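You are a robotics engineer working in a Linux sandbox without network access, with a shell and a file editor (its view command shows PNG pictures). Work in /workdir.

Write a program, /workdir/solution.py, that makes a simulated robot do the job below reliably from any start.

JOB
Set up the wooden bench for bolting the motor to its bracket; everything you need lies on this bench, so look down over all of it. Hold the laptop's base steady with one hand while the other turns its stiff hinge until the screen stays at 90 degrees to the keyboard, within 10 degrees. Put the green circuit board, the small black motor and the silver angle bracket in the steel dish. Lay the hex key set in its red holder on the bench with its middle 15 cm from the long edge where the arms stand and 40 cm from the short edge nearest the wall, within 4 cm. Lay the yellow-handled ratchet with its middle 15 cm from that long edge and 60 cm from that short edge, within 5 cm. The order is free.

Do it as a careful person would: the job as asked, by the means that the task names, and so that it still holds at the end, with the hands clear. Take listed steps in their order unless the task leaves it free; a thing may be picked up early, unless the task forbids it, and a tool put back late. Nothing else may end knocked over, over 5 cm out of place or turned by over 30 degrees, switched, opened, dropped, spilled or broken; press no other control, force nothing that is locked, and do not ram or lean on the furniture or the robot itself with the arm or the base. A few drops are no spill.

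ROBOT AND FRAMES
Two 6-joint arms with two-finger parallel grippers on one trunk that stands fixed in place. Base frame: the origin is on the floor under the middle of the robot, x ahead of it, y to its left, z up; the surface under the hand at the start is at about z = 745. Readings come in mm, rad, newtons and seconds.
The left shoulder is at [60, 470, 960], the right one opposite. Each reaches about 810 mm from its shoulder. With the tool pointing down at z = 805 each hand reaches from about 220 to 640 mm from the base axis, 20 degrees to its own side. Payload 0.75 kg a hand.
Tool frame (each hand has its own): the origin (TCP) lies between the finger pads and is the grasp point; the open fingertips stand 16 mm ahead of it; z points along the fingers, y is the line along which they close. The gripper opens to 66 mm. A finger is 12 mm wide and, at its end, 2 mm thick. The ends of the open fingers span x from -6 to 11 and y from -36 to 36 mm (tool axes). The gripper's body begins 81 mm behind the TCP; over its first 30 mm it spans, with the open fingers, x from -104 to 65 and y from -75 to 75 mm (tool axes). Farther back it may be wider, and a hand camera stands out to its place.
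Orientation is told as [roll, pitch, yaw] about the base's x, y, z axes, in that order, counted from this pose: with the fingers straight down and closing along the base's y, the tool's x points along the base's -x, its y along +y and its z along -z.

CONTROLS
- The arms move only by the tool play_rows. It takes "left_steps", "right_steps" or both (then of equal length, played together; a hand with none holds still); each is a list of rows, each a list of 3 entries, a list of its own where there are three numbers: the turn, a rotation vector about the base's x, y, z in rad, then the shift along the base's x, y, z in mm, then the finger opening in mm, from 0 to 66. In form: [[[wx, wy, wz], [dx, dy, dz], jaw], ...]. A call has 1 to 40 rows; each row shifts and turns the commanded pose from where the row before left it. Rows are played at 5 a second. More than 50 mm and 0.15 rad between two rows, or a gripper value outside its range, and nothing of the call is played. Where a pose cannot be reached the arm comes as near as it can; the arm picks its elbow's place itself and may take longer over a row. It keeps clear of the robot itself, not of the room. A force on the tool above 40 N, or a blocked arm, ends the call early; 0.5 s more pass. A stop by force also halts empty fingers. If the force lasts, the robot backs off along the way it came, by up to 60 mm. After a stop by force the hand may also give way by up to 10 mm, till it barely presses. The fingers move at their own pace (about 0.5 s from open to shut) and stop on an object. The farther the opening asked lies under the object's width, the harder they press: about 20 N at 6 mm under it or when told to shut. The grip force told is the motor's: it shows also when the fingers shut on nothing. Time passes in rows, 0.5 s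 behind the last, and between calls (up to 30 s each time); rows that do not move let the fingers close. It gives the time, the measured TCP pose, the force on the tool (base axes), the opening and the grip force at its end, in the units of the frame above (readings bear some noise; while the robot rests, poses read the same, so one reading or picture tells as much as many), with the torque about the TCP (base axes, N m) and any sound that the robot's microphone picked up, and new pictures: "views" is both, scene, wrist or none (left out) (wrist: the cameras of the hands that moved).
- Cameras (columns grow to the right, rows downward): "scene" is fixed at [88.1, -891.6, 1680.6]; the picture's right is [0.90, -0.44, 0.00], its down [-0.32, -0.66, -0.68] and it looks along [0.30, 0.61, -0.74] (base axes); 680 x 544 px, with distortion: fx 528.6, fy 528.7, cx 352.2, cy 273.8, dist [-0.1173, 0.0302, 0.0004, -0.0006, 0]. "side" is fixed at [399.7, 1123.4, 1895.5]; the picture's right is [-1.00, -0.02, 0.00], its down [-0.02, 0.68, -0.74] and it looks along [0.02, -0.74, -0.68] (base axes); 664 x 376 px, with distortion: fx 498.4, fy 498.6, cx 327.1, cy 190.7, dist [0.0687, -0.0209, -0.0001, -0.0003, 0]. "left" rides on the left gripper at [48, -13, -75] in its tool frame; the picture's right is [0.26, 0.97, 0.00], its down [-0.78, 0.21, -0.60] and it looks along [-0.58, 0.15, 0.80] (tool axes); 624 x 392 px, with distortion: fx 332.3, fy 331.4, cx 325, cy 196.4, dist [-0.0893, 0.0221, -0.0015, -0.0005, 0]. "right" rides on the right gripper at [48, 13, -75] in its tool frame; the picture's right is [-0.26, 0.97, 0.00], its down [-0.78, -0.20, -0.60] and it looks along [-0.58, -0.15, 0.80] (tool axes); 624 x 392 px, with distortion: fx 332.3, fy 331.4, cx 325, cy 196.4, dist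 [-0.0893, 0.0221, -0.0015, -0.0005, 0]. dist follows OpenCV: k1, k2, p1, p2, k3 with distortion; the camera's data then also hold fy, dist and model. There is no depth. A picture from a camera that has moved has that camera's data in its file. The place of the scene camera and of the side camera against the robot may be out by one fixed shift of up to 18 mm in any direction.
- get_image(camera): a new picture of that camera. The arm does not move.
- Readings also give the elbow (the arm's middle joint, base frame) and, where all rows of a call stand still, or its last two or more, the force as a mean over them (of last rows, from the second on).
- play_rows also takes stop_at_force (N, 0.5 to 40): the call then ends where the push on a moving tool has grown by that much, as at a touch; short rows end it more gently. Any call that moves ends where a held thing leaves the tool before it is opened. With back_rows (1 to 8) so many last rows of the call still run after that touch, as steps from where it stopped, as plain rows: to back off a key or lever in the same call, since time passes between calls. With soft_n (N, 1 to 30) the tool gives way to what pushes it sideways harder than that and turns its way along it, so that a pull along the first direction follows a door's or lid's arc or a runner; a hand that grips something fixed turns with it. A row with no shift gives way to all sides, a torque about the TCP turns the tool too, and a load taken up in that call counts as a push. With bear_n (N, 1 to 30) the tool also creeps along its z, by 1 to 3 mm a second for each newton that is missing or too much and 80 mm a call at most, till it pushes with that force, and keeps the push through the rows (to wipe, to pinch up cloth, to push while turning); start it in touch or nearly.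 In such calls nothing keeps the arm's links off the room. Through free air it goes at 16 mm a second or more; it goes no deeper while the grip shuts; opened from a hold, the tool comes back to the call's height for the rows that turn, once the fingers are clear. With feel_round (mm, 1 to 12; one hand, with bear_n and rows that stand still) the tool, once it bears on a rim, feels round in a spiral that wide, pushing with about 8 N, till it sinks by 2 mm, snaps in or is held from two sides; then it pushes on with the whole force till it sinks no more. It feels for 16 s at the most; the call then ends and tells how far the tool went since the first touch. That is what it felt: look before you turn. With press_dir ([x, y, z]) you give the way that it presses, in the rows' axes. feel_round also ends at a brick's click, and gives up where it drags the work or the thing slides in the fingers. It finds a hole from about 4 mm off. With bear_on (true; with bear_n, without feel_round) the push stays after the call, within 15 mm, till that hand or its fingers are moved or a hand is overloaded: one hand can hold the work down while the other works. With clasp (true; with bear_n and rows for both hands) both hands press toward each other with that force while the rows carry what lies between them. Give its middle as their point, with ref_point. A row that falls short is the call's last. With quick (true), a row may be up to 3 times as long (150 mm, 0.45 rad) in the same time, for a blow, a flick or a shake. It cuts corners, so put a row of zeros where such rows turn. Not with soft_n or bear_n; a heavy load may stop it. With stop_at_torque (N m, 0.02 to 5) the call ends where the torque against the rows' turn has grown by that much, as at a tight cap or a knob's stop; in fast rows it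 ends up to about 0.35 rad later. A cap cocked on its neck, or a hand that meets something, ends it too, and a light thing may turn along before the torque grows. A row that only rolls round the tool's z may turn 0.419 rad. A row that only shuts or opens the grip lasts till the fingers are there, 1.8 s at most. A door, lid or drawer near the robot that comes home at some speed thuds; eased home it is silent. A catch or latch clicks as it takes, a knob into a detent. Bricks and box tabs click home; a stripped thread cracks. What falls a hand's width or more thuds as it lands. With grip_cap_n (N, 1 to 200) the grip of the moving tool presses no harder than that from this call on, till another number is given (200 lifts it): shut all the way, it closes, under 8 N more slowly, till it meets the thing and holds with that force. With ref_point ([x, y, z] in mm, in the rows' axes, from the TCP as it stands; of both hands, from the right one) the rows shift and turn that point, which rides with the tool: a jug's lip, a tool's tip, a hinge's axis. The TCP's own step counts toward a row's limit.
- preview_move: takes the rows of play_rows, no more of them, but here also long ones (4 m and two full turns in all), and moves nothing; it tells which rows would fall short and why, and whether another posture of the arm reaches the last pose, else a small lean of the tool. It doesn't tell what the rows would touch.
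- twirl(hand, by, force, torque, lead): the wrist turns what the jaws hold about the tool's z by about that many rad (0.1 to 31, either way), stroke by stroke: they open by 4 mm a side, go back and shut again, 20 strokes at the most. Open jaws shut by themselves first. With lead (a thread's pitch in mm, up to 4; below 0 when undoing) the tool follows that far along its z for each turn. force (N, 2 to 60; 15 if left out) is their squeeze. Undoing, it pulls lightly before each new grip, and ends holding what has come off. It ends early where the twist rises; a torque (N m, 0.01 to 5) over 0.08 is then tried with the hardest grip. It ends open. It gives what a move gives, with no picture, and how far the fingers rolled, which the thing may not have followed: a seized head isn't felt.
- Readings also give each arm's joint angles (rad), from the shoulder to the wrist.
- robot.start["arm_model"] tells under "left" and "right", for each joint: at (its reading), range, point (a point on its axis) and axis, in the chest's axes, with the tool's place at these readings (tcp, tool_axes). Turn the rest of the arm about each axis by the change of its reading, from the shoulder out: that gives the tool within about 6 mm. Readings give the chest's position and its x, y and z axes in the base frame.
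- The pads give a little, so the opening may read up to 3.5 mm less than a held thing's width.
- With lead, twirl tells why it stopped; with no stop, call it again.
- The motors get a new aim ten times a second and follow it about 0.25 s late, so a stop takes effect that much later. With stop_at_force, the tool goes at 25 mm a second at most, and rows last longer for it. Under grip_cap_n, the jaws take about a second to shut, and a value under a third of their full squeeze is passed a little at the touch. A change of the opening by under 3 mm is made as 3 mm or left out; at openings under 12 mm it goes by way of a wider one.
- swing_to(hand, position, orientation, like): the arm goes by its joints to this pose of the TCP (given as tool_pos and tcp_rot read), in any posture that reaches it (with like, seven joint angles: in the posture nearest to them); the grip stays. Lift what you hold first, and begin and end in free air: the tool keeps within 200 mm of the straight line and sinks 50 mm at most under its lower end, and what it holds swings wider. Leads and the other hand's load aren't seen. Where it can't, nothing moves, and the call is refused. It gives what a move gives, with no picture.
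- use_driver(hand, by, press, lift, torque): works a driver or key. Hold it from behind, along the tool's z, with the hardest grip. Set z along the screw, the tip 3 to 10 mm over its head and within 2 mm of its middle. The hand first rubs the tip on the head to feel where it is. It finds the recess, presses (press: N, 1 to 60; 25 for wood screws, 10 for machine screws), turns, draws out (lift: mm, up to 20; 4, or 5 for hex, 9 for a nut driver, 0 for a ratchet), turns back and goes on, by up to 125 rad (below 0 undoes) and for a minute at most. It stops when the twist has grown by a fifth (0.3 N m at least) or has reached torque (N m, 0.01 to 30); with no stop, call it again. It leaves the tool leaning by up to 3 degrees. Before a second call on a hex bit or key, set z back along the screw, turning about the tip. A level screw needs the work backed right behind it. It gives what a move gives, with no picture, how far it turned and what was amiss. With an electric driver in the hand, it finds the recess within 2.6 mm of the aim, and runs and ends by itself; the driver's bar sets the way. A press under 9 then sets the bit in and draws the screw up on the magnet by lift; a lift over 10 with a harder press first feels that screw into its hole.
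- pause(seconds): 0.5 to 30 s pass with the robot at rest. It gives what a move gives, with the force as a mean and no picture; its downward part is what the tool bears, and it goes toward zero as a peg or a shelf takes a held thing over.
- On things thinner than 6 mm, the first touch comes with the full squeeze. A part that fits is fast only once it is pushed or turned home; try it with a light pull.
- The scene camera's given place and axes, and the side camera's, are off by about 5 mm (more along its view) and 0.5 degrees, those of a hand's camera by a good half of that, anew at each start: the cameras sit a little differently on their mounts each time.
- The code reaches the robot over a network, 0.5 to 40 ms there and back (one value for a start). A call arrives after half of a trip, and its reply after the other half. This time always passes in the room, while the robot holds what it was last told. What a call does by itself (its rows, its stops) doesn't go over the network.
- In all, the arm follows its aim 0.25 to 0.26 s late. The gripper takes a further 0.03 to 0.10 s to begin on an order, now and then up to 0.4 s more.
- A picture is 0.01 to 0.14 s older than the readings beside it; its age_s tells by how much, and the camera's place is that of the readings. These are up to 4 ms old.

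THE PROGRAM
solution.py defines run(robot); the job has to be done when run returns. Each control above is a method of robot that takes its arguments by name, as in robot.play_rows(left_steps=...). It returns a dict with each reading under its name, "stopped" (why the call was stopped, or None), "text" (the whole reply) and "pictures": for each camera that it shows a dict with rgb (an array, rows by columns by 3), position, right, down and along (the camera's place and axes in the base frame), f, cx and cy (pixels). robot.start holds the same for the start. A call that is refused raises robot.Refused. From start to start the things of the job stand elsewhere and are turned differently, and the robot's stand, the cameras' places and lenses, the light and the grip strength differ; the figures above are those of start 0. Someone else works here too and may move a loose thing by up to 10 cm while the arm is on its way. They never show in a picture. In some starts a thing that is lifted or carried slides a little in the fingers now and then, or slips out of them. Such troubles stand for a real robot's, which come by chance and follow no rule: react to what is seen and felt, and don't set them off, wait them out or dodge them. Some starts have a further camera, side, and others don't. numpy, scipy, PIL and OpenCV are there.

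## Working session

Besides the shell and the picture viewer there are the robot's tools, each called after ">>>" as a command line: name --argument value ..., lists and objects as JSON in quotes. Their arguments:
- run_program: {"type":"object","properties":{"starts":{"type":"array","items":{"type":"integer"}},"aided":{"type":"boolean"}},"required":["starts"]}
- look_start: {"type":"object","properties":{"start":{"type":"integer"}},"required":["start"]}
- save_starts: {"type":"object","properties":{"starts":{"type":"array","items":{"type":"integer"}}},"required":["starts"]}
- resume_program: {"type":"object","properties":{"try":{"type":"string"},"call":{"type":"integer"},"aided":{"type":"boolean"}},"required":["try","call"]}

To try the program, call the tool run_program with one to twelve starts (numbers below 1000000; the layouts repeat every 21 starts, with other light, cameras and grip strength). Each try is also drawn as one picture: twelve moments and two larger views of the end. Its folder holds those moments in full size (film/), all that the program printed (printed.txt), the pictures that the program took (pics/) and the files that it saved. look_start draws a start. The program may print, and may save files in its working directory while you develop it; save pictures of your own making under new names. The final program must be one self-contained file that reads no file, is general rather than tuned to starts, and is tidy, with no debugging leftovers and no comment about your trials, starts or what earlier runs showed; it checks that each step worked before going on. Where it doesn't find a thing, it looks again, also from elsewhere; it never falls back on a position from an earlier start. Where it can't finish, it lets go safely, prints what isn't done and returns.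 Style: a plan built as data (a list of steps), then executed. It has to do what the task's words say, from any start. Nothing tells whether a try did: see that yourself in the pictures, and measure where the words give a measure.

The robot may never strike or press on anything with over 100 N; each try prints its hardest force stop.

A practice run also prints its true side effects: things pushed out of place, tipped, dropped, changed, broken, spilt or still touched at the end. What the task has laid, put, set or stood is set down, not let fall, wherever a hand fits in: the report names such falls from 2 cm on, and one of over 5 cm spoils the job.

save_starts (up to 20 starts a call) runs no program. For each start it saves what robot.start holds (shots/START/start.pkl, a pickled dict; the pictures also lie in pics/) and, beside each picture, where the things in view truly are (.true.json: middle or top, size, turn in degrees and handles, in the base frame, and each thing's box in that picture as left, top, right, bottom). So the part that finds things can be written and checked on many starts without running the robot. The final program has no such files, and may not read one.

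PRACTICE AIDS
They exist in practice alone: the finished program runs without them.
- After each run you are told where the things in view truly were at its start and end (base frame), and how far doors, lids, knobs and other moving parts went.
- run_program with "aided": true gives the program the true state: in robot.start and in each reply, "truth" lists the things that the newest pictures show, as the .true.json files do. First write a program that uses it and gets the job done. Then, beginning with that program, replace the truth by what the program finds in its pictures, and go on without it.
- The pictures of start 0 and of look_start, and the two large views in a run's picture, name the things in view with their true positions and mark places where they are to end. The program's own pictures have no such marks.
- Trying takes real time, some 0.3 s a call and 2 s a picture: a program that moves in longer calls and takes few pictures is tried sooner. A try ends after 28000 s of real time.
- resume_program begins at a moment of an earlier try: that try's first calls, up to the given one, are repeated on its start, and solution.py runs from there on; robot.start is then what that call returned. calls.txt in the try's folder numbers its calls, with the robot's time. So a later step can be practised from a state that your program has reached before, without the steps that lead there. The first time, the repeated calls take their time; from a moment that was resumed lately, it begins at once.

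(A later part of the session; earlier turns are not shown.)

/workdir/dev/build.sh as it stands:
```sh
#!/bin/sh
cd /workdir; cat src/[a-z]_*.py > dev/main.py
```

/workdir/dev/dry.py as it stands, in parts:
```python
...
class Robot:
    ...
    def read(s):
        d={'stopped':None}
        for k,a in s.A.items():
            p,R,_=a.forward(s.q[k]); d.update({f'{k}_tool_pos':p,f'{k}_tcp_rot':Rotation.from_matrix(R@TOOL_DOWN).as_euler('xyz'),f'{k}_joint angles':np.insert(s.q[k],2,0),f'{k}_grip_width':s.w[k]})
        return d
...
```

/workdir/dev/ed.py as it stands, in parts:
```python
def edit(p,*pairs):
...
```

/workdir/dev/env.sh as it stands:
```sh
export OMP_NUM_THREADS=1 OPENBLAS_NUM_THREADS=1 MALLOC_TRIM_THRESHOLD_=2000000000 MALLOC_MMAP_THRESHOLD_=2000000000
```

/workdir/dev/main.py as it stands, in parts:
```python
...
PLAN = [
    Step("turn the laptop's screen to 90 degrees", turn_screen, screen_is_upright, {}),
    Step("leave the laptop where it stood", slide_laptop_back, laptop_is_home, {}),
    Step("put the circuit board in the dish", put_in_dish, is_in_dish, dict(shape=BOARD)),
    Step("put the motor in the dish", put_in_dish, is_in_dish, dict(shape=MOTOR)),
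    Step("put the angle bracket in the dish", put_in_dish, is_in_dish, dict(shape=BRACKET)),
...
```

```bash
cd /workdir && cat src/h_skills.py src/i_plan.py
```

```text
# ------------------------------------------------------------------ turning the screen

def shifted(pose, other, mm, degrees):
    return length(pose[:2] - other[:2]) > mm or abs(wrap(pose[YAW] - other[YAW])) > rad(degrees)


def confirm(work, hand, shape, planned, point):
    """Checks that a thing still lies as planned; returns where this point of it is now."""
    if shifted(work.measure(shape), planned, 14, 4):
        raise Trouble(f"the {shape.name} is not where it was")
    work.calibrate(hand)
    (origin, axes), (new_origin, new_axes) = frame(planned), frame(work[shape].pose)
    return new_origin + new_axes @ axes.T @ (point - origin)


def screen_is_upright(work):
    return LAPTOP in work and abs(work[LAPTOP].pose[LID] - UPRIGHT) < rad(7)


def put_aside(work, shape, lane):
    """Moves a thing to a free place near by, out of this lane."""
    here = work[shape].pose[:2]
    places = bench_poses(here + grid(*[np.arange(-200, 201, 25)] * 2), 8)
    merit = room_for(shape, places, work[BENCH], work.solids(shape, BENCH) + lane, 70)
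    merit -= 0.06 * length(places[:, :2] - here) + 0.03 * np.abs(places[:, 0] - 330)
    chosen = best_first(merit, 120)
    move_thing(work, shape, places[chosen], merit[chosen])


def slide(work, shape, spots, shift):
    """Slides a thing over the bench, with the shut fingers at one of these spots beside it."""
    planned, way = work[shape].pose, shift / length(shift)
    hand, pos, rot = plan_slide(work.hands, work[shape], spots, shift, work.solids(shape, BENCH))
    work.park(work.other(hand))
    hand.jaw = SHUT
    hand.go(pos - 22 * way + 50 * UP, rot, work.obstacles(hand))
    pos = confirm(work, hand, shape, planned, pos)
    hand.approach(pos - 22 * way, rot, np.outer([28, 10, 0], UP))
    hand.settle(pos - 22 * way, rot, 5)
    try:
        hand.push(pos, rot, way, length(shift))
    finally:
        work.note(work[shape].slid(way * max((hand.pose[0] - pos) @ way, 0)), 10)
        hand.settle(hand.pose[0] - 22 * way, rot, 10)
        hand.settle(hand.pose[0] + 50 * UP, rot, 12)
        work.measure(shape)


def slide_laptop(work, travel):
    """Slides the laptop so far along its hinge, or first makes room for it and for the hand."""
    laptop = work[LAPTOP]
    origin, axes = frame(laptop.pose)
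    way = np.sign(travel) * axes[:, 0]
    lane = [base_solid(laptop.slid(far * way).pose) for far in (-55, abs(travel) + 55)]
    for thing in work.known():
        if thing.shape.grips and thing.gap_to(lane) < 5:
            return put_aside(work, thing.shape, lane)
    if work.home is None:
        work.home = origin
    spots = origin - (LAPTOP_HALF[0] + 6) * way + np.outer(LAPTOP_BALANCE + np.array([0, 20, 40]), axes[:, 1])
    slide(work, LAPTOP, spots, abs(travel) * way)


def bring_within_reach(work):
    laptop, solids = work[LAPTOP], work.solids(LAPTOP, BENCH)
    for travel in (15, -15, 30, -30, 45, -45, 60, -60, 75, -75):
        try:
            plan_lid(work.hands, laptop.slid(travel * frame(laptop.pose)[1][:, 0]).pose, solids)
        except Stuck:
            continue
        return slide_laptop(work, travel + np.copysign(8, travel))
    raise Stuck("no way to reach the laptop with both hands")


def laptop_is_home(work):
    return work.home is None or length(work[LAPTOP].pose[:2] - work.home[:2]) < 38


def slide_laptop_back(work):
    origin, axes = frame(work[LAPTOP].pose)
    travel = (work.home - origin) @ axes[:, 0]
    for share in (0.8, 0.6, 0.45):
        with suppress(Stuck):
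            return slide_laptop(work, share * travel)
    raise Stuck("no way to reach the side of the laptop")


def turn_screen(work):
    """One hand presses on the palm rest while the other pushes the lid near its top edge."""
    work.need(LAPTOP)
    laptop, solids = work[LAPTOP].pose, work.solids(LAPTOP, BENCH)
    try:
        holder, pos, rot, pusher, spot, push_rot, face = plan_lid(work.hands, laptop, solids)
    except Stuck:
        return bring_within_reach(work)

    def contact(*angles):
        return lid_contact(pusher, work[LAPTOP].pose, np.array(angles), spot, push_rot, face)[0]

    work.park(pusher)
    holder.jaw = pusher.jaw = SHUT
    holder.go(pos + 50 * UP, rot, work.obstacles(holder))
    pos = confirm(work, holder, LAPTOP, laptop, pos)
    holder.approach(pos, rot, np.outer([28, 8], UP))
    holder.rest(10, bear_n=10, press_dir=[0, 0, -1], bear_on=True)
    if length(holder.pose[0] - pos) > 22:
        raise Trouble("the hand has not come to rest on the laptop's base")
    pusher.go(contact(laptop[LID] + face * 0.16)[0], push_rot, work.obstacles(pusher))
    work.calibrate(pusher)
    angle, miss = laptop[LID], np.zeros(3)
    for _ in range(3):
        path, _ = pusher.solve(contact(*np.linspace(angle, UPRIGHT, 8)) + miss, push_rot)
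        pusher.trace(path, 8, pressing=True)
        angle = work.measure(LAPTOP)[LID]
        miss = pusher.pose[0] - contact(angle)[0]
        if face * (angle - UPRIGHT) < rad(4.5) or length(miss) > 45:
            break
    pusher.settle(contact(UPRIGHT + face * 0.25)[0], push_rot, 12)
    work.park(pusher)
    holder.settle(pos + 50 * UP, rot, 12)
    work.park(holder)
    work.measure(LAPTOP)


# ------------------------------------------------------------------ moving things

def take(work, shape, hand, grasp):
    """Looks closely, grips and lifts; returns the grasp as it came out."""
    def look():
        work.inspect(hand, shape)
        if shifted(work[shape].pose, planned, 22, 14):
            raise Trouble(f"the {shape.name} lies otherwise than planned")
        return tool_at(work[shape].pose, grasp)

    planned = work[shape].pose
    work.park(work.other(hand))
    hand.jaw = OPEN
    pos, rot = tool_at(planned, grasp)
    hand.go(pos + rot @ LOOK, rot, work.obstacles(hand))
    pos, rot = look()
    hand.jaw = opening(grasp.width, True)
    hand.line(pos + rot @ HOVER * 1.15, rot)
    pos, rot = look()
    hand.approach(pos, rot, np.outer([0.55, 0.2, 0], rot @ HOVER))
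    if length(hand.pose[0] - pos) > 12:
        raise Trouble(f"the {hand.side} hand does not get to the {shape.name}")
    hand.grip(SHUT)
    if not -5 < hand.width - grasp.width < 5 or hand.width < EMPTY:
        raise Trouble(f"the fingers have missed the {shape.name}: they are {hand.width:.0f} mm apart")
    thing = work[shape]
    (pos, rot), (origin, axes) = hand.pose, frame(thing.pose)
    points = origin + thing.points(20) @ axes.T
    hand.load, hand.held = np.c_[(points - pos) @ rot, np.full(len(points), 3)], hand.width
    work.lose(shape, pos)
    work.blanks.clear()
    hand.settle(pos + UP * raised(thing.pose), rot, 12)
    return grasp._replace(pos=(pos - origin) @ axes)


def find_dish(work, hand, grasp, place):
    """Looks at the dish past the load, and follows it if it has been moved; returns the place."""
    for _ in range(2):
        before = work.dish_place
        work.inspect(hand, DISH)
        place = place + work.dish_place - before
        if length(work.dish_place - before) < 15:
            return place
        pos, rot = tool_at(place, grasp)
        hand.line(hand.pose[0] + 25 * UP)
        hand.go(pos + UP * (raised(place) + 15), rot, work.obstacles(hand))
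    raise Trouble("the dish does not stay in one place")


def look_in_dish(work, shape, hand):
    view = work.inspect(hand, DISH)
    merit, found = recognise(view, work.in_dish(shape.name), 45, [])
    if merit < 0.7:
        raise Slipped(f"the {shape.name} is not to be seen in the dish")
    work.note(found)


def put(work, shape, hand, grasp, place):
    """Carries the held thing to its place, sets it down there and looks at it."""
    pos, rot = tool_at(place, grasp)
    hand.go(pos + UP * raised(place), rot, work.obstacles(hand))
    if on_dish(place):
        place = find_dish(work, hand, grasp, place)
        pos, rot = tool_at(place, grasp)
    hand.approach(pos, rot, np.outer([0.6, 0.22], UP * raised(place)))
    hand.lower(pos, rot)
    if not on_dish(place) and hand.pose[0][2] > pos[2] + 13:
        raise Trouble(f"something lies where the {shape.name} is to go")
    hand.load = NO_LOAD
    hand.grip(opening(grasp.width, False))
    work.note(Thing(shape, place))
    hand.settle(hand.pose[0] + rot @ HOVER, rot, 15)
    hand.line(pos + rot @ LOOK, rot)
    hand.grip(OPEN)
    if on_dish(place):
        look_in_dish(work, shape, hand)
    else:
        work.inspect(hand, shape)


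def trace_slip(work, shape, hand, grasp, place):
    """A thing that has slipped near the dish, and is nowhere on the bench, has fallen into the dish."""
    spot = hand.pose[0]
    work.lose(shape, spot)
    if on_dish(place) and DISH in work and length(spot[:2] - work.dish_place[:2]) < 130:
        back_off(work)
        work.survey(2)
        if shape not in work:
            work.note(Thing(shape, place))
            pos, rot = tool_at(place, grasp)
            work.park(work.other(hand))
            hand.go(pos + rot @ LOOK, rot, work.obstacles(hand))
            look_in_dish(work, shape, hand)


def draw_nearer(work, shape):
    """Rakes a thing toward the nearer shoulder."""
    origin, axes = frame(work[shape].pose)
    middle = origin + axes @ shape.grips[0].point * [1, 1, 0]
    inward = min(((hand.shoulder - middle) * [1, 1, 0] for hand in work.hands), key=length)
    way = inward / length(inward)
    line = middle - np.outer(np.arange(150), way)
    behind = line[distance(line, work[shape].solids()) > 6][:1]
    slide(work, shape, behind, 70 * way)


def move_thing(work, shape, places, merit):
    """Takes a thing to the best of these places, or one leg of the way; else puts it back."""
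    thing = work[shape]
    if all(length(thing.pose[:2] - hand.shoulder[:2]) > 590
           and rate(hand, shape, thing.pose[None], [], True).max() < -8 for hand in work.hands):
        with suppress(Stuck):
            return draw_nearer(work, shape)
    try:
        hand, grasp, place = plan_move(work.hands, thing, places, merit, work[BENCH], work.solids(shape, BENCH))
    except Trouble:
        work.lose(shape, thing.pose)
        raise
    hand.failures.append(tool_at(thing.pose, grasp))
    grasp = take(work, shape, hand, grasp)
    hand.failures.pop()
    try:
        put(work, shape, hand, grasp, place)
    except Slipped:
        trace_slip(work, shape, hand, grasp, place)
        raise
    except Trouble:
        if len(hand.load):
            put(work, shape, hand, grasp, thing.pose)
        raise


def is_in_dish(work, shape):
    return shape.name in work.contents


def put_in_dish(work, shape):
    work.need(shape, DISH)
    middle = work[DISH].pose[:2]
    yaws = np.arange(24) * np.pi / 12
    boards = np.c_[about(2, yaws) @ [0, -16, DISH_FLOOR[1]] + np.r_[middle, 0], yaws, 0 * yaws]
    boards = np.vstack([boards, boards + np.pi * np.eye(5)[YAW]])
    if shape is BOARD:
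        solids = work.solids(BENCH, BOARD, BRACKET, MOTOR)
        merit = [max(-60, *(rate(hand, MOTOR, packed(MOTOR, middle, board)[:2], solids, False).max()
                            for hand in work.hands)) for board in boards[:24]]
        move_thing(work, shape, boards, np.tile(merit, 2))
    elif is_in_dish(work, BOARD):
        places = packed(shape, middle, work.in_dish(BOARD.name).pose)
        move_thing(work, shape, places, np.zeros(len(places)))
    else:
        raise Stuck("the circuit board has to go in first")


def bench_spot(work, from_long_edge, from_short_edge):
    """A place measured from the edge where the arms stand and from the wall's end of the bench."""
    middle, axes = frame(work[BENCH].pose)
    return (middle + axes @ [from_long_edge - BENCH_HALF[0], BENCH_HALF[1] - from_short_edge, 0])[:2]


def is_laid(work, shape, spot, within):
    return shape in work and length(work[shape].pose[:2] - bench_spot(work, *spot)) < 0.6 * within


def lay(work, shape, spot, within):
    work.need(shape)
    goal = bench_spot(work, *spot)
    places = bench_poses(goal + grid(*[np.array([0, -0.25, 0.25]) * within] * 2), 24)
    room = room_for(shape, places, work[BENCH], work.solids(shape, BENCH), 30)
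    move_thing(work, shape, places, room - 0.7 * length(places[:, :2] - goal))


def back_off(work):
    """After trouble: sets down what is held, lets go, and draws back from whatever is near."""
    for hand in work.hands:
        if len(hand.load) or hand.clearance(hand.joints, hand.width, work.solids()) < 20:
            with suppress(Trouble):
                hand.let_go()
                pos, rot = hand.pose
                hand.settle(pos + rot @ HOVER, rot, 12)


def review(work):
    """Takes the hands away and measures once more what has been set up."""
    work.park()
    for shape in (LAPTOP, HEX_KEYS, RATCHET):
        if shape in work:
            work.measure(shape)


# ------------------------------------------------------------------ the job

Step = namedtuple("Step", "text action check details")

PLAN = [
    Step("turn the laptop's screen to 90 degrees", turn_screen, screen_is_upright, {}),
    Step("leave the laptop where it stood", slide_laptop_back, laptop_is_home, {}),
    Step("put the circuit board in the dish", put_in_dish, is_in_dish, dict(shape=BOARD)),
    Step("put the motor in the dish", put_in_dish, is_in_dish, dict(shape=MOTOR)),
    Step("put the angle bracket in the dish", put_in_dish, is_in_dish, dict(shape=BRACKET)),
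    Step("lay the hex key set at its place", lay, is_laid, dict(shape=HEX_KEYS, spot=(150, 400), within=40)),
    Step("lay the ratchet at its place", lay, is_laid, dict(shape=RATCHET, spot=(150, 600), within=50)),
]
PASSES, TRIES = 3, 12


def carry_out(work, step):
    tries = TRIES
    while tries > 0 and not step.check(work, **step.details):
        tries -= 1
        try:
            step.action(work, **step.details)
        except Trouble as trouble:
            print(f"{step.text}: {trouble}")
            back_off(work)
            if isinstance(trouble, Stuck):
                tries -= 5


def run(robot):
    work = Workplace(robot)
    for _ in range(PASSES):
        for step in PLAN:
            carry_out(work, step)
        with suppress(Trouble):
            review(work)
        undone = {step.text for step in PLAN if not step.check(work, **step.details)}
        if not undone:
            return
    for text in sorted(undone):
        print(f"NOT DONE: {text}")
```

```bash
cd /workdir && cat dev/j12.py dev/stub.py dev/diag.py dev/ed.py; ls runs | tail -40; diff dev/solution_024.py dev/main.py
```

```text
from sh import *
import glob
class Again:
    def __init__(s,pics,start): s.p={k:v for d in pics for k,v in d.items()}; s.start=start
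    def get_image(s,camera): return {'pictures':{camera:s.p[camera]}}
for r in sorted(glob.glob('/workdir/runs/0*/log.pkl'))[int(sys.argv[1])::2]:
    run=r.split('/')[-2]; L,C,st=loadrun(run); e=L[0]; out=run
    for only in (0,1):
        st2=dict(st,pictures={k:v for k,v in st['pictures'].items() if not(only and k=='side')})
        w,_=revive(e,st2); w.robot=Again(e['pics'],st2)
        for k,v in dict(home=None,lost={},blanks=[]).items(): w.__dict__.setdefault(k,v)
        try: w.find_furniture(w.fixed_views()); out+=' '+err(w[LAPTOP])
        except Exception as x: out+=' ERR '+repr(x)[:60]
    print(out,flush=True)
import sys; sys.path.insert(0,'/workdir/dev')
import diag
def run(robot): diag.run(robot,2)
"""Dev wrapper: runs main with diagnostics against the truth (the program itself never sees it)."""
from tr import *
import main, time, functools, copy, copyreg, truth as _t
KEY={sh.name:k for k,sh in SH.items()}
def byname(n): return {s.name:s for s in [*SH.values(),PLATFORM]}[n]
copyreg.pickle(Shape,lambda s:(byname,(s.name,)))
S=dict(T={},raw={},t0=time.time(),rd={},fit=0,pics=[],depth=0); LOG=[]; CALLS=[]
class Spy:
    def __init__(s,r): s.r=r; s.Refused=r.Refused; s.start=r.start; s.eat(r.start); s.n=0
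    def eat(s,d):
        if d.get('truth'):
            for t in d['truth']: S['raw'][t['name']]=t
            S['T'].update(tothings(_t.poses(S['raw'])))
        if 'time' in d: S['rd']=d
    def __getattr__(s,n):
        def f(**k):
            d=getattr(s.r,n)(**k); s.eat(d); s.n+=1
            CALLS.append((n,k,{a:b for a,b in d.items() if a not in('pictures','truth')}))
            if n=='get_image': S['pics'].append(d['pictures'])
            if d.get('stopped'): P('   STOP',str(d['stopped'])[:110])
            if 'sound' in d.get('text',''): P('   SOUND',[l[:100] for l in d['text'].split('\n') if 'sound' in l])
            return d
        return f
OUT=[]
def P(*a):
    OUT.append(' '.join(map(str,[f"[{S['spy'].n if 'spy' in S else 0} {S['rd'].get('time',0):.0f}s]",*a])))
    if S.get('echo'): print(OUT[-1],flush=True)
def err(t):
    k=KEY.get(t.shape.name)
    if k not in S['T']: return f'{k and k[:3]}@{t.pose[0]:.0f},{t.pose[1]:.0f},{np.degrees(t.pose[3]):.0f}'+(f',lid{np.degrees(t.pose[4]):.0f}' if k=='laptop' else '')
    d=t.pose-S['T'][k].pose; a=np.degrees(wrap(d[3],rad(t.shape.period))) if k!='dish' else 0
    return f"{k[:3]}:{d[0]:.0f},{d[1]:.0f},{a:.0f}°"+(f",lid{np.degrees(t.pose[4]):.0f}/{np.degrees(S['T'][k].pose[4]):.0f}" if k=='laptop' else '')+('!!' if length(d[:2])>20 or abs(a)>20 else '')
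def raw(shape):
    t=S['raw'].get(_t.NAMES[KEY[shape.name]]); return t and (t['centre'],t['yaw'],t['tilt'],t['foot_top_z'])
def flt(h): return f"J{np.degrees(h.fault.pose[:6])} B{h.fault.pose[6:].round()}"
def snapshot(w):
    c=copy.copy(w); c.robot=None; c.sights=None
    memo={id(h.robot):None for h in w.hands}; memo[id(w.hands[0].readings)]={k:v for k,v in w.hands[0].readings.items() if k not in('pictures','truth','text')}
    hs=[]
    for h in w.hands: g=copy.copy(h); g.robot=None; hs.append(g)
    c.hands=hs; c.blanks=[]
    return copy.deepcopy(c,memo)
def wrapm(o,n,after,log=False):
    f=getattr(o,n)
    @functools.wraps(f)
    def g(*a,**k):
        if log:
            e=dict(call=n,work=snapshot(a[0]),args=[x.side if isinstance(x,Hand) else x for x in a[1:] if not isinstance(x,list)]); k0=len(S['pics'])
        try: r=f(*a,**k)
        finally:
            if log: e.update(pics=S['pics'][k0:],n=S['spy'].n,truth={k:t.pose.copy() for k,t in S['T'].items()},after=snapshot(a[0])); LOG.append(e)
        after(r,*a,**k); return r
    setattr(o,n,g)
W=main.Workplace
def install(verbose):
    wrapm(W,'fixed_views',lambda *a:0,True)
    wrapm(W,'find_furniture',lambda r,w,v:P('furniture',len(v),err(w[BENCH]),err(w[LAPTOP])))
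    wrapm(W,'find_loose',lambda r,w,v,sh,l:P('loose',len(v),*[err(w[s]) if s in w else s.name+':none' for s in sh]))
    wrapm(W,'measure',lambda r,w,s:P(' measure',err(w[s])),True)
    wrapm(main,'recognise',lambda r,v,e,re,k:S.update(fit=r[0]))
    wrapm(W,'inspect',lambda r,w,h,s:P('  inspect',h.side[0],err(w[s]),f"m {S['fit']:.2f} s {sharpness([r],[w[s]],w.known()):.2f}",flt(h) if verbose>1 else ''),True)
    wrapm(W,'calibrate',lambda r,w,h,*a:P('  calibrate',h.side[0],f'{sharpness([r],w.known(),w.known()):.2f}' if r else 'FAILED',flt(h),h.mount.pose[3:],err(w[BENCH]),err(w[LAPTOP])),True)
    wrapm(main,'plan_move',lambda m,*a:P('move',a[1].shape.name,m[0].side,'final' if (a[2]==m[2]).all(1).any() else 'relay',f'lean {np.degrees(np.arccos(-m[1].rot[2,2])):.0f} roll {np.degrees(m[1].rot[2,1]):.0f}',m[2][:3].round(),round(np.degrees(m[2][3]))))
    wrapm(main,'plan_lid',lambda m,*a:P('lid holder',m[0].side,m[1].round(),f'lean {np.degrees(np.arccos(-m[2][2,2])):.0f} spot',m[4],f'lean {np.degrees(np.arccos(-m[5][2,2])):.0f}'))
    wrapm(main,'plan_slide',lambda m,a,t,sp,sh,so:P('slide',t.shape.name,m[0].side,sh.round(),m[1].round(),f'lean {np.degrees(np.arccos(-m[2][2,2])):.0f}',m[2][:,2].round(2),raw(t.shape)))
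    wrapm(main,'slide',lambda m,w,s,*a:P(' slid',raw(s)))
    wrapm(Hand,'let_go',lambda m,h:P('  let go',h.side,h.pose[0].round(),h.width))
    wrapm(main,'take',lambda r,w,s,h,g:P(' took',f'w {h.width:.1f} off',r.pos-g.pos))
    wrapm(main,'put',lambda r,w,s,h,g,p:P(' put',raw(s)))
    if verbose>2:
        wrapm(Hand,'line',lambda r,h,pos,*a,**k:P('    line',h.side[0],'miss',h.pose[0]-pos,'F',h.reading('force')))
        wrapm(Hand,'grip',lambda r,h,j:P('    grip',j,h.width,h.pose[0]))
    def pr(*a): P('!!',*a); print(OUT[-1][:170])
    main.print=pr
def run(robot,verbose=1,scene_only=False):
    if scene_only: robot.start['pictures'].pop('side')
    S['spy']=Spy(robot)
    if robot.start.get('truth'):
        for k,t in true(which(robot)).items(): S['T'].setdefault(k,t)
    install(verbose)
    try: main.run(S['spy'])
    finally:
        P('end; cpu',round(time.process_time()),'wall',round(time.time()-S['t0'])); print(OUT[-1])
        open('log.txt','w').write('\n'.join(OUT)+'\n')
        pickle.dump((LOG,CALLS,robot.start),open('log.pkl','wb'))
def edit(p,*pairs):
    p='/workdir/src/'+p+'.py'; s=open(p).read()
    for a,b in pairs:
        if isinstance(a,tuple):
            i=s.index(a[0]); j=s.index(a[1],i) if a[1] else len(s); s=s[:i]+b+s[j:]
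        else:
            assert a in s,a; s=s.replace(a,b)
    open(p,'w').write(s)
023_start206
023_start207
023_start208
023_start209
023_start210
023_start211
024_start212
024_start213
024_start214
024_start215
024_start216
024_start217
024_start218
024_start219
024_start220
024_start222
025_start231
025_start232
025_start233
025_start234
025_start235
025_start236
025_start237
025_start238
025_start239
025_start240
025_start241
025_start248
026_start263
026_start264
026_start265
026_start266
026_start267
026_start268
026_start269
026_start270
026_start271
026_start272
026_start273
026_start274
636c636
<             LAPTOP.name: (11, range(0, 360, 10), [60, 95, 130]),
---
>             LAPTOP.name: (11, range(0, 360, 10), [55, 90, 120]),
656c656
<     merit += [0.0015 * (edge_hits(views, [trial], known + [trial]) - 0.4).sum() for trial in trials]
---
>     merit += [0.003 * (edge_hits(views, [trial], known + [trial]) - 0.4).sum() for trial in trials]
1138c1138
<                                    rad([0, 14, -14, 27, -27, 40, -40]), rad([0, 12, -12])).T
---
>                                    rad([0, 14, -14, 27, -27, 40, -40]), rad([0, 12, -12, 24, -24])).T
1143c1143,1144
<     return Grasp(point + slide[:, None] * rot[..., 2], rot, width, -14 * lean ** 2 - 120 * np.abs(roll))
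---
>     merit = -14 * lean ** 2 - np.interp(np.abs(roll), rad([0, 12, 24]), [0, 25, 140])
>     return Grasp(point + slide[:, None] * rot[..., 2], rot, width, merit)
1416a1418
>         self.measure(LAPTOP)
1509c1511
<             poses = np.vstack([poses, varied(poses[0] * [1, 1, 1, 1, 0], [0], np.arange(45, 140, 3))])
---
>             poses = np.vstack([poses, varied(poses[0] * [1, 1, 1, 1, 0], [0], np.arange(45, 136, 3))])
1523,1525c1525,1530
< def carried(point, pose, new_pose):
<     """Where a point of a thing lies when the thing has this new pose."""
<     (origin, axes), (new_origin, new_axes) = frame(pose), frame(new_pose)
---
> def confirm(work, hand, shape, planned, point):
>     """Checks that a thing still lies as planned; returns where this point of it is now."""
>     if shifted(work.measure(shape), planned, 14, 4):
>         raise Trouble(f"the {shape.name} is not where it was")
>     work.calibrate(hand)
>     (origin, axes), (new_origin, new_axes) = frame(planned), frame(work[shape].pose)
1550,1551c1555
<     work.calibrate(hand)
<     pos = carried(pos, planned, work[shape].pose)
---
>     pos = confirm(work, hand, shape, planned, pos)
1617,1620c1621
<     if shifted(work.measure(LAPTOP), laptop, 14, 4):
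<         raise Trouble("the laptop is not where it was")
<     work.calibrate(holder)
<     pos = carried(pos, laptop, work[LAPTOP].pose)
---
>     pos = confirm(work, holder, LAPTOP, laptop, pos)
```

```bash
cd /workdir/dev && . ./env.sh && python - <<'E'
from ed import edit
edit('i_plan',('''        undone = {step.text for step in PLAN if not step.check(work, **step.details)}
''','''        undone = [step for step in PLAN if not step.check(work, **step.details)]
'''),('''    for text in sorted(undone):
        print(f"NOT DONE: {text}")''','''    for step in undone:
        print(f"NOT DONE: {step.text}")'''))
import glob
fs=sorted(glob.glob('/workdir/src/[a-z]_*.py'))
for f in fs:
    s=open(f).read().rstrip('\n')+('\n' if f==fs[-1] else '\n\n\n')
    open(f,'w').write(s)
E
sh build.sh; awk 'length>112{print FILENAME": "FNR": "length}' main.py; python -m pyflakes main.py 2>&1 | head; python -m pycodestyle --max-line-length=112 main.py 2>&1 | head
sed -e "s#sorted(glob.glob('/workdir/runs/0\*/log.pkl'))#[r for r in sorted(glob.glob('/workdir/runs/0*/log.pkl')) if int(r.split('/')[-2].split('start')[1].split('_')[0])%21==17 and r.split('/')[-2]>='020']#" j12.py > j13.py; cat j13.py | head -8; (timeout 500 python j13.py 0 > o1.txt 2>&1 &) ; timeout 500 python j13.py 1; cat o1.txt
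```

```text
python3.13: No module named pyflakes
python3.13: No module named pycodestyle
from sh import *
import glob
class Again:
    def __init__(s,pics,start): s.p={k:v for d in pics for k,v in d.items()}; s.start=start
    def get_image(s,camera): return {'pictures':{camera:s.p[camera]}}
for r in [r for r in sorted(glob.glob('/workdir/runs/0*/log.pkl')) if int(r.split('/')[-2].split('start')[1].split('_')[0])%21==17 and r.split('/')[-2]>='020'][int(sys.argv[1])::2]:
    run=r.split('/')[-2]; L,C,st=loadrun(run); e=L[0]; out=run
    for only in (0,1):
020_start38 lap:-3,2,1°,lid129/130 lap:-2,3,1°,lid129/130
021_start38 lap:-3,2,1°,lid129/130 lap:-2,3,1°,lid129/130
022_start101 lap:-0,-1,1°,lid130/130 lap:0,1,1°,lid130/130
022_start17 lap:-2,3,1°,lid130/130 lap:-1,3,1°,lid130/130
025_start248 lap:1,-1,1°,lid130/130 lap:1,-1,1°,lid130/130
020_start17 lap:-2,3,1°,lid130/130 lap:-1,3,1°,lid130/130
021_start17 lap:-2,3,1°,lid130/130 lap:-1,3,1°,lid130/130
021_start59 lap:0,2,1°,lid130/130 lap:1,1,1°,lid136/130
022_start122 lap:-2,5,1°,lid129/130 lap:-4,6,1°,lid129/130
```

```bash
cd /workdir/dev && sleep 45; cat o1.txt; ls ../runs/026_start269
```

```text
020_start17 lap:-2,3,1°,lid130/130 lap:-1,3,1°,lid130/130
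021_start17 lap:-2,3,1°,lid130/130 lap:-1,3,1°,lid130/130
021_start59 lap:0,2,1°,lid130/130 lap:1,1,1°,lid136/130
022_start122 lap:-2,5,1°,lid129/130 lap:-4,6,1°,lid129/130
022_start80 lap:-1,1,1°,lid131/130 lap:1,1,1°,lid130/130
calls.txt
film
film.png
log.pkl
log.txt
pics
printed.txt
solution.py
```

```bash
cd /workdir/dev && sleep 20; cat o1.txt | tail -2; pgrep -fa j13
```

```text
022_start80 lap:-1,1,1°,lid131/130 lap:1,1,1°,lid130/130
026_start269 lap:-0,2,1°,lid130/130 lap:1,-1,1°,lid130/130
```

```bash
cd /workdir && cp dev/stub.py solution.py
```

```text
(no output)
```

>>> run_program --starts '[290,311,332,275,276,277,278,279,280,281,282,283]' --aided true

```text
start 290: the program ran to its end; ended at 872 s after 246 calls; force stops 4, the hardest at 40 N; side effects: none; picture: runs/027_start290/film.png
truly, at the start (base frame, mm): laptop middle [641.0, 296.0, 754.0], turned -130.0 degrees; laptop lid middle [489.0, 421.0, 857.0], turned to 130.3 degrees (shut 0.0, open 135.0); driver board middle [392.0, 201.0, 754.0], turned 29.0 degrees; steel parts dish middle [329.0, 390.0, 767.0], turned -120.0 degrees; stepper motor middle [435.0, -22.0, 774.0], turned -93.0 degrees; angle bracket middle [486.0, 110.0, 760.0], turned -6.0 degrees; hex key set middle [234.0, 104.0, 759.0], turned -174.0 degrees; packing bench top [566.0, 177.0, 745.0], turned -45.0 degrees; ratchet middle [629.0, -133.0, 761.0], turned -45.0 degrees
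truly, at the end (base frame, mm): laptop middle [634.0, 283.0, 754.0], turned -129.0 degrees; laptop lid middle [540.0, 359.0, 887.0], turned to 89.7 degrees (shut 0.0, open 135.0); driver board middle [329.0, 387.0, 758.0], turned -165.0 degrees; steel parts dish middle [328.0, 392.0, 767.0], turned -120.0 degrees; stepper motor middle [324.0, 421.0, 779.0], turned 105.0 degrees; angle bracket middle [333.0, 378.0, 782.0], turned -79.0 degrees; hex key set middle [353.0, 141.0, 759.0], turned 134.0 degrees; packing bench top [566.0, 177.0, 745.0], turned -45.0 degrees; ratchet middle [501.0, 0.0, 761.0], turned 16.0 degrees
truly, parts that move: laptop lid turns from 0 (shut) to 135 (open) degrees: 130.3 at the start, 89.7 to 135 on the way, 89.7 at the end; laptop power button slides from 0 (shut) to 2 (open) mm: -0 at the start, -0 to -0 on the way, -0 at the end
[16 114s] !! turn the laptop's screen to 90 degrees: the circuit board lies otherwise than planned
[246 850s] end; cpu 468 wall 2744

start 311: the program ran to its end; ended at 926 s after 275 calls; force stops 4, the hardest at 40 N; side effects: none; picture: runs/027_start311/film.png
truly, at the start (base frame, mm): laptop middle [641.0, 296.0, 754.0], turned -130.0 degrees; laptop lid middle [489.0, 421.0, 857.0], turned to 130.3 degrees (shut 0.0, open 135.0); driver board middle [392.0, 201.0, 754.0], turned 29.0 degrees; steel parts dish middle [329.0, 390.0, 767.0], turned -120.0 degrees; stepper motor middle [435.0, -22.0, 774.0], turned -93.0 degrees; angle bracket middle [486.0, 110.0, 760.0], turned -6.0 degrees; hex key set middle [234.0, 104.0, 759.0], turned -174.0 degrees; packing bench top [566.0, 177.0, 745.0], turned -45.0 degrees; ratchet middle [629.0, -133.0, 761.0], turned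 -45.0 degrees
truly, at the end (base frame, mm): laptop middle [624.0, 275.0, 754.0], turned -128.0 degrees; laptop lid middle [530.0, 349.0, 887.0], turned to 89.6 degrees (shut 0.0, open 135.0); driver board middle [316.0, 387.0, 758.0], turned -90.0 degrees; steel parts dish middle [326.0, 387.0, 767.0], turned -118.0 degrees; stepper motor middle [354.0, 390.0, 779.0], turned -179.0 degrees; angle bracket middle [310.0, 400.0, 782.0], turned -180.0 degrees; hex key set middle [360.0, 138.0, 759.0], turned 134.0 degrees; packing bench top [566.0, 177.0, 745.0], turned -45.0 degrees; ratchet middle [502.0, -6.0, 761.0], turned 1.0 degrees
truly, parts that move: laptop lid turns from 0 (shut) to 135 (open) degrees: 130.3 at the start, 89.6 to 135 on the way, 89.6 at the end; laptop power button slides from 0 (shut) to 2 (open) mm: -0 at the start, -0 to -0 on the way, -0 at the end
[148 590s] !! put the circuit board in the dish: the fingers have missed the circuit board: they are 0 mm apart
[152 607s] !! put the circuit board in the dish: the circuit board lies otherwise than planned
[275 904s] end; cpu 479 wall 2853

start 332: the program ran to its end; ended at 859 s after 270 calls; force stops 4, the hardest at 40 N; side effects: none; picture: runs/027_start332/film.png
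truly, at the start (base frame, mm): laptop middle [641.0, 296.0, 754.0], turned -130.0 degrees; laptop lid middle [489.0, 421.0, 857.0], turned to 130.3 degrees (shut 0.0, open 135.0); driver board middle [392.0, 201.0, 754.0], turned 29.0 degrees; steel parts dish middle [329.0, 390.0, 767.0], turned -120.0 degrees; stepper motor middle [435.0, -22.0, 774.0], turned -93.0 degrees; angle bracket middle [486.0, 110.0, 760.0], turned -6.0 degrees; hex key set middle [234.0, 104.0, 759.0], turned -174.0 degrees; packing bench top [566.0, 177.0, 745.0], turned -45.0 degrees; ratchet middle [629.0, -133.0, 761.0], turned -45.0 degrees
truly, at the end (base frame, mm): laptop middle [636.0, 293.0, 754.0], turned -128.0 degrees; laptop lid middle [542.0, 367.0, 887.0], turned to 89.5 degrees (shut 0.0, open 135.0); driver board middle [325.0, 374.0, 758.0], turned 152.0 degrees; steel parts dish middle [329.0, 383.0, 767.0], turned -120.0 degrees; stepper motor middle [345.0, 409.0, 779.0], turned -28.0 degrees; angle bracket middle [317.0, 369.0, 782.0], turned -120.0 degrees; hex key set middle [349.0, 145.0, 759.0], turned 135.0 degrees; packing bench top [566.0, 177.0, 745.0], turned -45.0 degrees; ratchet middle [496.0, 2.0, 761.0], turned 15.0 degrees
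truly, parts that move: laptop lid turns from 0 (shut) to 135 (open) degrees: 130.3 at the start, 89.5 to 135 on the way, 89.5 at the end; laptop power button slides from 0 (shut) to 2 (open) mm: -0 at the start, -0 to -0 on the way, -0 at the end
[164 609s] !! put the motor in the dish: the motor lies otherwise than planned
[270 838s] end; cpu 420 wall 2595

start 275: the program ran to its end; ended at 628 s after 217 calls; force stops 1, the hardest at 40 N; side effects: none; picture: runs/027_start275/film.png
truly, at the start (base frame, mm): laptop middle [715.0, -204.0, 754.0], turned -94.0 degrees; laptop lid middle [519.0, -191.0, 857.0], turned to 130.3 degrees (shut 0.0, open 135.0); driver board middle [357.0, -182.0, 754.0], turned 80.0 degrees; steel parts dish middle [553.0, 153.0, 767.0], turned 111.0 degrees; stepper motor middle [450.0, -321.0, 774.0], turned 113.0 degrees; angle bracket middle [505.0, -254.0, 760.0], turned 92.0 degrees; hex key set middle [343.0, 40.0, 759.0], turned -52.0 degrees; ratchet middle [325.0, -471.0, 761.0], turned 165.0 degrees
truly, at the end (base frame, mm): laptop middle [715.0, -204.0, 754.0], turned -94.0 degrees; laptop lid middle [594.0, -196.0, 886.0], turned to 90.1 degrees (shut 0.0, open 135.0); driver board middle [542.0, 150.0, 758.0], turned 105.0 degrees; steel parts dish middle [552.0, 153.0, 767.0], turned 111.0 degrees; stepper motor middle [580.0, 160.0, 779.0], turned -169.0 degrees; angle bracket middle [540.0, 135.0, 782.0], turned 13.0 degrees; hex key set middle [403.0, -104.0, 759.0], turned -76.0 degrees; packing bench top [575.0, -225.0, 745.0], turned -90.0 degrees; ratchet middle [399.0, -303.0, 761.0], turned -150.0 degrees
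truly, parts that move: laptop lid turns from 0 (shut) to 135 (open) degrees: 130.3 at the start, 90 to 130.6 on the way, 90.1 at the end; laptop power button slides from 0 (shut) to 2 (open) mm: -0 at the start, -0 to -0 on the way, -0 at the end
[61 263s] !! put the circuit board in the dish: what the left hand held has slipped
[217 608s] end; cpu 266 wall 1903

start 276: the program ran to its end; ended at 579 s after 177 calls; force stops 0; side effects: none; picture: runs/027_start276/film.png
truly, at the start (base frame, mm): laptop middle [695.0, -172.0, 754.0], turned -8.0 degrees; laptop lid middle [667.0, -367.0, 857.0], turned to 130.3 degrees (shut 0.0, open 135.0); driver board middle [402.0, 41.0, 754.0], turned -158.0 degrees; steel parts dish middle [391.0, 235.0, 767.0], turned -157.0 degrees; stepper motor middle [459.0, -267.0, 774.0], turned 68.0 degrees; angle bracket middle [450.0, -91.0, 760.0], turned -25.0 degrees; hex key set middle [274.0, 43.0, 759.0], turned -154.0 degrees; packing bench top [525.0, -125.0, 745.0], turned -90.0 degrees; ratchet middle [475.0, -532.0, 761.0], turned -70.0 degrees; laptop power button middle [532.0, -250.0, 764.0], slid to -0.0 (shut 0.0, open 2.0)
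truly, at the end (base frame, mm): laptop middle [695.0, -172.0, 754.0], turned -8.0 degrees; laptop lid middle [678.0, -293.0, 886.0], turned to 90.4 degrees (shut 0.0, open 135.0); driver board middle [389.0, 230.0, 758.0], turned 102.0 degrees; steel parts dish middle [397.0, 233.0, 767.0], turned -159.0 degrees; stepper motor middle [426.0, 236.0, 779.0], turned 14.0 degrees; angle bracket middle [385.0, 219.0, 782.0], turned 15.0 degrees; hex key set middle [352.0, -9.0, 759.0], turned -60.0 degrees; packing bench top [525.0, -125.0, 745.0], turned -90.0 degrees; ratchet middle [353.0, -203.0, 761.0], turned -135.0 degrees
truly, parts that move: laptop lid turns from 0 (shut) to 135 (open) degrees: 130.3 at the start, 90.4 to 130.7 on the way, 90.4 at the end; laptop power button slides from 0 (shut) to 2 (open) mm: -0 at the start, -0 to -0 on the way, -0 at the end
[51 260s] !! put the circuit board in the dish: what the left hand held has slipped
[177 555s] end; cpu 276 wall 1824

start 277: the program ran to its end; ended at 565 s after 179 calls; force stops 1, the hardest at 40 N; side effects: none; picture: runs/027_start277/film.png
truly, at the start (base frame, mm): laptop middle [669.0, -113.0, 754.0], turned -8.0 degrees; laptop lid middle [641.0, -308.0, 857.0], turned to 130.3 degrees (shut 0.0, open 135.0); driver board middle [370.0, 81.0, 754.0], turned -39.0 degrees; steel parts dish middle [548.0, 253.0, 767.0], turned 147.0 degrees; stepper motor middle [375.0, -264.0, 774.0], turned -124.0 degrees; angle bracket middle [390.0, -163.0, 760.0], turned 70.0 degrees; hex key set middle [230.0, 274.0, 759.0], turned -74.0 degrees; packing bench top [525.0, -75.0, 745.0], turned -90.0 degrees; ratchet middle [391.0, -413.0, 761.0], turned 38.0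 degrees
truly, at the end (base frame, mm): laptop middle [669.0, -113.0, 754.0], turned -8.0 degrees; laptop lid middle [651.0, -237.0, 886.0], turned to 92.3 degrees (shut 0.0, open 135.0); driver board middle [550.0, 234.0, 760.0], turned -1.0 degrees; steel parts dish middle [551.0, 248.0, 767.0], turned 148.0 degrees; stepper motor middle [552.0, 276.0, 778.0], turned -1.0 degrees; angle bracket middle [551.0, 230.0, 784.0], turned 90.0 degrees; hex key set middle [351.0, 40.0, 759.0], turned 64.0 degrees; packing bench top [525.0, -75.0, 745.0], turned -90.0 degrees; ratchet middle [347.0, -148.0, 761.0], turned 59.0 degrees
truly, parts that move: laptop lid turns from 0 (shut) to 135 (open) degrees: 130.3 at the start, 92.3 to 130.7 on the way, 92.3 at the end; laptop power button slides from 0 (shut) to 2 (open) mm: -0 at the start, -0 to -0 on the way, -0 at the end
[35 206s] !! put the circuit board in the dish: the circuit board lies otherwise than planned
[179 542s] end; cpu 258 wall 1898

start 278: the program ran to its end; ended at 437 s after 134 calls; force stops 0; side effects: none; picture: runs/027_start278/film.png
truly, at the start (base frame, mm): laptop middle [665.0, 128.0, 754.0], turned -10.0 degrees; laptop lid middle [633.0, -66.0, 857.0], turned to 130.3 degrees (shut 0.0, open 135.0); driver board middle [384.0, 286.0, 754.0], turned -28.0 degrees; steel parts dish middle [513.0, 389.0, 767.0], turned -92.0 degrees; stepper motor middle [422.0, 36.0, 774.0], turned -77.0 degrees; angle bracket middle [381.0, -30.0, 760.0], turned 102.0 degrees; hex key set middle [260.0, 225.0, 759.0], turned 54.0 degrees; packing bench top [525.0, 25.0, 745.0], turned -90.0 degrees; ratchet middle [501.0, -353.0, 761.0], turned 103.0 degrees; laptop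 power button middle [501.0, 54.0, 764.0], slid to -0.0 (shut 0.0, open 2.0)
truly, at the end (base frame, mm): laptop middle [665.0, 128.0, 754.0], turned -10.0 degrees; laptop lid middle [645.0, 7.0, 886.0], turned to 90.8 degrees (shut 0.0, open 135.0); driver board middle [515.0, 377.0, 759.0], turned 0.0 degrees; steel parts dish middle [514.0, 388.0, 767.0], turned -92.0 degrees; stepper motor middle [518.0, 415.0, 779.0], turned -1.0 degrees; angle bracket middle [518.0, 370.0, 784.0], turned 89.0 degrees; hex key set middle [356.0, 142.0, 759.0], turned 60.0 degrees; packing bench top [525.0, 25.0, 745.0], turned -90.0 degrees; ratchet middle [356.0, -57.0, 761.0], turned -45.0 degrees
truly, parts that move: laptop lid turns from 0 (shut) to 135 (open) degrees: 130.3 at the start, 90.7 to 130.6 on the way, 90.8 at the end; laptop power button slides from 0 (shut) to 2 (open) mm: -0 at the start, -0 to -0 on the way, -0 at the end
[134 417s] end; cpu 223 wall 1406

start 279: the program ran to its end; ended at 476 s after 135 calls; force stops 0; side effects: none; picture: runs/027_start279/film.png
truly, at the start (base frame, mm): laptop middle [606.0, -140.0, 754.0], turned -90.0 degrees; laptop lid middle [409.0, -141.0, 857.0], turned to 130.3 degrees (shut 0.0, open 135.0); driver board middle [288.0, 7.0, 754.0], turned 90.0 degrees; steel parts dish middle [481.0, 279.0, 767.0], turned 2.0 degrees; stepper motor middle [331.0, -82.0, 774.0], turned -132.0 degrees; angle bracket middle [358.0, 11.0, 760.0], turned 2.0 degrees; hex key set middle [265.0, 230.0, 759.0], turned 175.0 degrees; packing bench top [525.0, -75.0, 745.0], turned -90.0 degrees; ratchet middle [394.0, -325.0, 761.0], turned 65.0 degrees
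truly, at the end (base frame, mm): laptop middle [606.0, -140.0, 754.0], turned -90.0 degrees; laptop lid middle [482.0, -141.0, 886.0], turned to 91.8 degrees (shut 0.0, open 135.0); driver board middle [484.0, 262.0, 758.0], turned -164.0 degrees; steel parts dish middle [481.0, 271.0, 767.0], turned 3.0 degrees; stepper motor middle [478.0, 298.0, 779.0], turned 106.0 degrees; angle bracket middle [486.0, 247.0, 782.0], turned -74.0 degrees; hex key set middle [350.0, 51.0, 759.0], turned -90.0 degrees; packing bench top [525.0, -75.0, 745.0], turned -90.0 degrees; ratchet middle [353.0, -154.0, 761.0], turned -61.0 degrees
truly, parts that move: laptop lid turns from 0 (shut) to 135 (open) degrees: 130.3 at the start, 91.7 to 130.5 on the way, 91.8 at the end; laptop power button slides from 0 (shut) to 2 (open) mm: -0 at the start, -0 to -0 on the way, -0 at the end
[135 453s] end; cpu 251 wall 1672

start 280: the program ran to its end; ended at 604 s after 186 calls; force stops 0; side effects: driver board was let fall 4 cm into its place; picture: runs/027_start280/film.png
truly, at the start (base frame, mm): laptop middle [630.0, -130.0, 754.0], turned -90.0 degrees; laptop lid middle [433.0, -130.0, 857.0], turned to 130.3 degrees (shut 0.0, open 135.0); driver board middle [252.0, -52.0, 754.0], turned 36.0 degrees; steel parts dish middle [538.0, 217.0, 767.0], turned -126.0 degrees; stepper motor middle [364.0, -269.0, 774.0], turned 94.0 degrees; angle bracket middle [393.0, -179.0, 760.0], turned 128.0 degrees; hex key set middle [290.0, 147.0, 759.0], turned -101.0 degrees; packing bench top [525.0, -125.0, 745.0], turned -90.0 degrees; ratchet middle [435.0, -386.0, 761.0], turned 151.0 degrees
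truly, at the end (base frame, mm): laptop middle [630.0, -130.0, 754.0], turned -90.0 degrees; laptop lid middle [506.0, -130.0, 886.0], turned to 91.7 degrees (shut 0.0, open 135.0); driver board middle [541.0, 218.0, 758.0], turned 134.0 degrees; steel parts dish middle [543.0, 220.0, 767.0], turned -131.0 degrees; stepper motor middle [567.0, 240.0, 779.0], turned 134.0 degrees; angle bracket middle [537.0, 203.0, 787.0], turned 131.0 degrees; hex key set middle [362.0, -13.0, 759.0], turned -60.0 degrees; packing bench top [525.0, -125.0, 745.0], turned -90.0 degrees; ratchet middle [355.0, -201.0, 761.0], turned -45.0 degrees
truly, parts that move: laptop lid turns from 0 (shut) to 135 (open) degrees: 130.3 at the start, 91.7 to 130.5 on the way, 91.7 at the end; laptop power button slides from 0 (shut) to 2 (open) mm: -0 at the start, -0 to -0 on the way, -0 at the end
[61 293s] !! put the circuit board in the dish: what the left hand held has slipped
[186 582s] end; cpu 281 wall 1924

start 281: the program ran to its end; ended at 662 s after 205 calls; force stops 1, the hardest at 40 N; side effects: none; picture: runs/027_start281/film.png
truly, at the start (base frame, mm): laptop middle [702.0, -234.0, 754.0], turned -93.0 degrees; laptop lid middle [506.0, -223.0, 857.0], turned to 130.3 degrees (shut 0.0, open 135.0); driver board middle [418.0, -27.0, 754.0], turned 92.0 degrees; steel parts dish middle [430.0, 197.0, 767.0], turned -10.0 degrees; stepper motor middle [479.0, -345.0, 774.0], turned 59.0 degrees; angle bracket middle [354.0, -226.0, 760.0], turned 48.0 degrees; hex key set middle [289.0, 110.0, 759.0], turned 111.0 degrees; ratchet middle [299.0, -422.0, 761.0], turned -56.0 degrees
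truly, at the end (base frame, mm): laptop middle [702.0, -234.0, 754.0], turned -93.0 degrees; laptop lid middle [589.0, -228.0, 886.0], turned to 86.2 degrees (shut 0.0, open 135.0); driver board middle [450.0, 182.0, 760.0], turned -154.0 degrees; steel parts dish middle [444.0, 193.0, 767.0], turned -14.0 degrees; stepper motor middle [447.0, 230.0, 782.0], turned 11.0 degrees; angle bracket middle [465.0, 175.0, 785.0], turned 17.0 degrees; hex key set middle [336.0, -58.0, 759.0], turned 119.0 degrees; packing bench top [525.0, -175.0, 745.0], turned -90.0 degrees; ratchet middle [340.0, -258.0, 761.0], turned 45.0 degrees
truly, parts that move: laptop lid turns from 0 (shut) to 135 (open) degrees: 130.3 at the start, 86.2 to 130.5 on the way, 86.2 at the end
[63 298s] !! put the motor in the dish: the motor lies otherwise than planned
[119 440s] !! put the motor in the dish: the motor is not to be seen in the dish
[205 644s] end; cpu 293 wall 1999

start 282: the program ran to its end; ended at 489 s after 140 calls; force stops 0; side effects: none; picture: runs/027_start282/film.png
truly, at the start (base frame, mm): laptop middle [647.0, 103.0, 754.0], turned -8.0 degrees; laptop lid middle [621.0, -92.0, 857.0], turned to 130.3 degrees (shut 0.0, open 135.0); driver board middle [293.0, 289.0, 754.0], turned -25.0 degrees; steel parts dish middle [461.0, 428.0, 767.0], turned 164.0 degrees; stepper motor middle [270.0, -109.0, 774.0], turned -16.0 degrees; angle bracket middle [225.0, 86.0, 760.0], turned 166.0 degrees; hex key set middle [286.0, 430.0, 759.0], turned -97.0 degrees; packing bench top [475.0, 75.0, 745.0], turned -90.0 degrees; ratchet middle [488.0, -273.0, 761.0], turned 3.0 degrees; laptop power button middle [485.0, 24.0, 764.0], slid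 to -0.0 (shut 0.0, open 2.0)
truly, at the end (base frame, mm): laptop middle [647.0, 103.0, 754.0], turned -8.0 degrees; laptop lid middle [632.0, -14.0, 887.0], turned to 88.8 degrees (shut 0.0, open 135.0); driver board middle [452.0, 434.0, 758.0], turned 58.0 degrees; steel parts dish middle [461.0, 428.0, 767.0], turned 164.0 degrees; stepper motor middle [487.0, 412.0, 779.0], turned 57.0 degrees; angle bracket middle [454.0, 435.0, 782.0], turned 57.0 degrees; hex key set middle [299.0, 200.0, 759.0], turned 75.0 degrees; packing bench top [475.0, 75.0, 745.0], turned -90.0 degrees; ratchet middle [300.0, 8.0, 761.0], turned 61.0 degrees
truly, parts that move: laptop lid turns from 0 (shut) to 135 (open) degrees: 130.3 at the start, 88.8 to 130.7 on the way, 88.8 at the end; laptop power button slides from 0 (shut) to 2 (open) mm: -0 at the start, -0 to -0 on the way, -0 at the end
[36 213s] !! put the circuit board in the dish: the circuit board lies otherwise than planned
[140 466s] end; cpu 247 wall 1700

start 283: the program ran to its end; ended at 621 s after 191 calls; force stops 0; side effects: none; picture: runs/027_start283/film.png
truly, at the start (base frame, mm): laptop middle [606.0, -92.0, 754.0], turned -174.0 degrees; laptop lid middle [587.0, 104.0, 857.0], turned to 130.3 degrees (shut 0.0, open 135.0); driver board middle [223.0, -11.0, 754.0], turned -136.0 degrees; steel parts dish middle [461.0, 178.0, 767.0], turned -89.0 degrees; stepper motor middle [225.0, -223.0, 774.0], turned -35.0 degrees; angle bracket middle [360.0, -81.0, 760.0], turned -163.0 degrees; hex key set middle [254.0, 214.0, 759.0], turned -17.0 degrees; packing bench top [475.0, -125.0, 745.0], turned -90.0 degrees; ratchet middle [281.0, -356.0, 761.0], turned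 -36.0 degrees
truly, at the end (base frame, mm): laptop middle [606.0, -92.0, 754.0], turned -174.0 degrees; laptop lid middle [595.0, 25.0, 887.0], turned to 88.4 degrees (shut 0.0, open 135.0); driver board middle [450.0, 175.0, 760.0], turned -94.0 degrees; steel parts dish middle [461.0, 177.0, 767.0], turned -88.0 degrees; stepper motor middle [490.0, 177.0, 779.0], turned -4.0 degrees; angle bracket middle [452.0, 172.0, 784.0], turned 86.0 degrees; hex key set middle [302.0, -1.0, 759.0], turned 90.0 degrees; packing bench top [475.0, -125.0, 745.0], turned -90.0 degrees; ratchet middle [303.0, -201.0, 761.0], turned 119.0 degrees
truly, parts that move: laptop lid turns from 0 (shut) to 135 (open) degrees: 130.3 at the start, 88.4 to 130.7 on the way, 88.4 at the end; laptop power button slides from 0 (shut) to 2 (open) mm: -0 at the start, -0 to -0 on the way, -0 at the end
[70 297s] !! put the motor in the dish: the motor lies otherwise than planned
[156 512s] !! lay the ratchet at its place: what the right hand held has slipped
[191 602s] end; cpu 286 wall 1892
```

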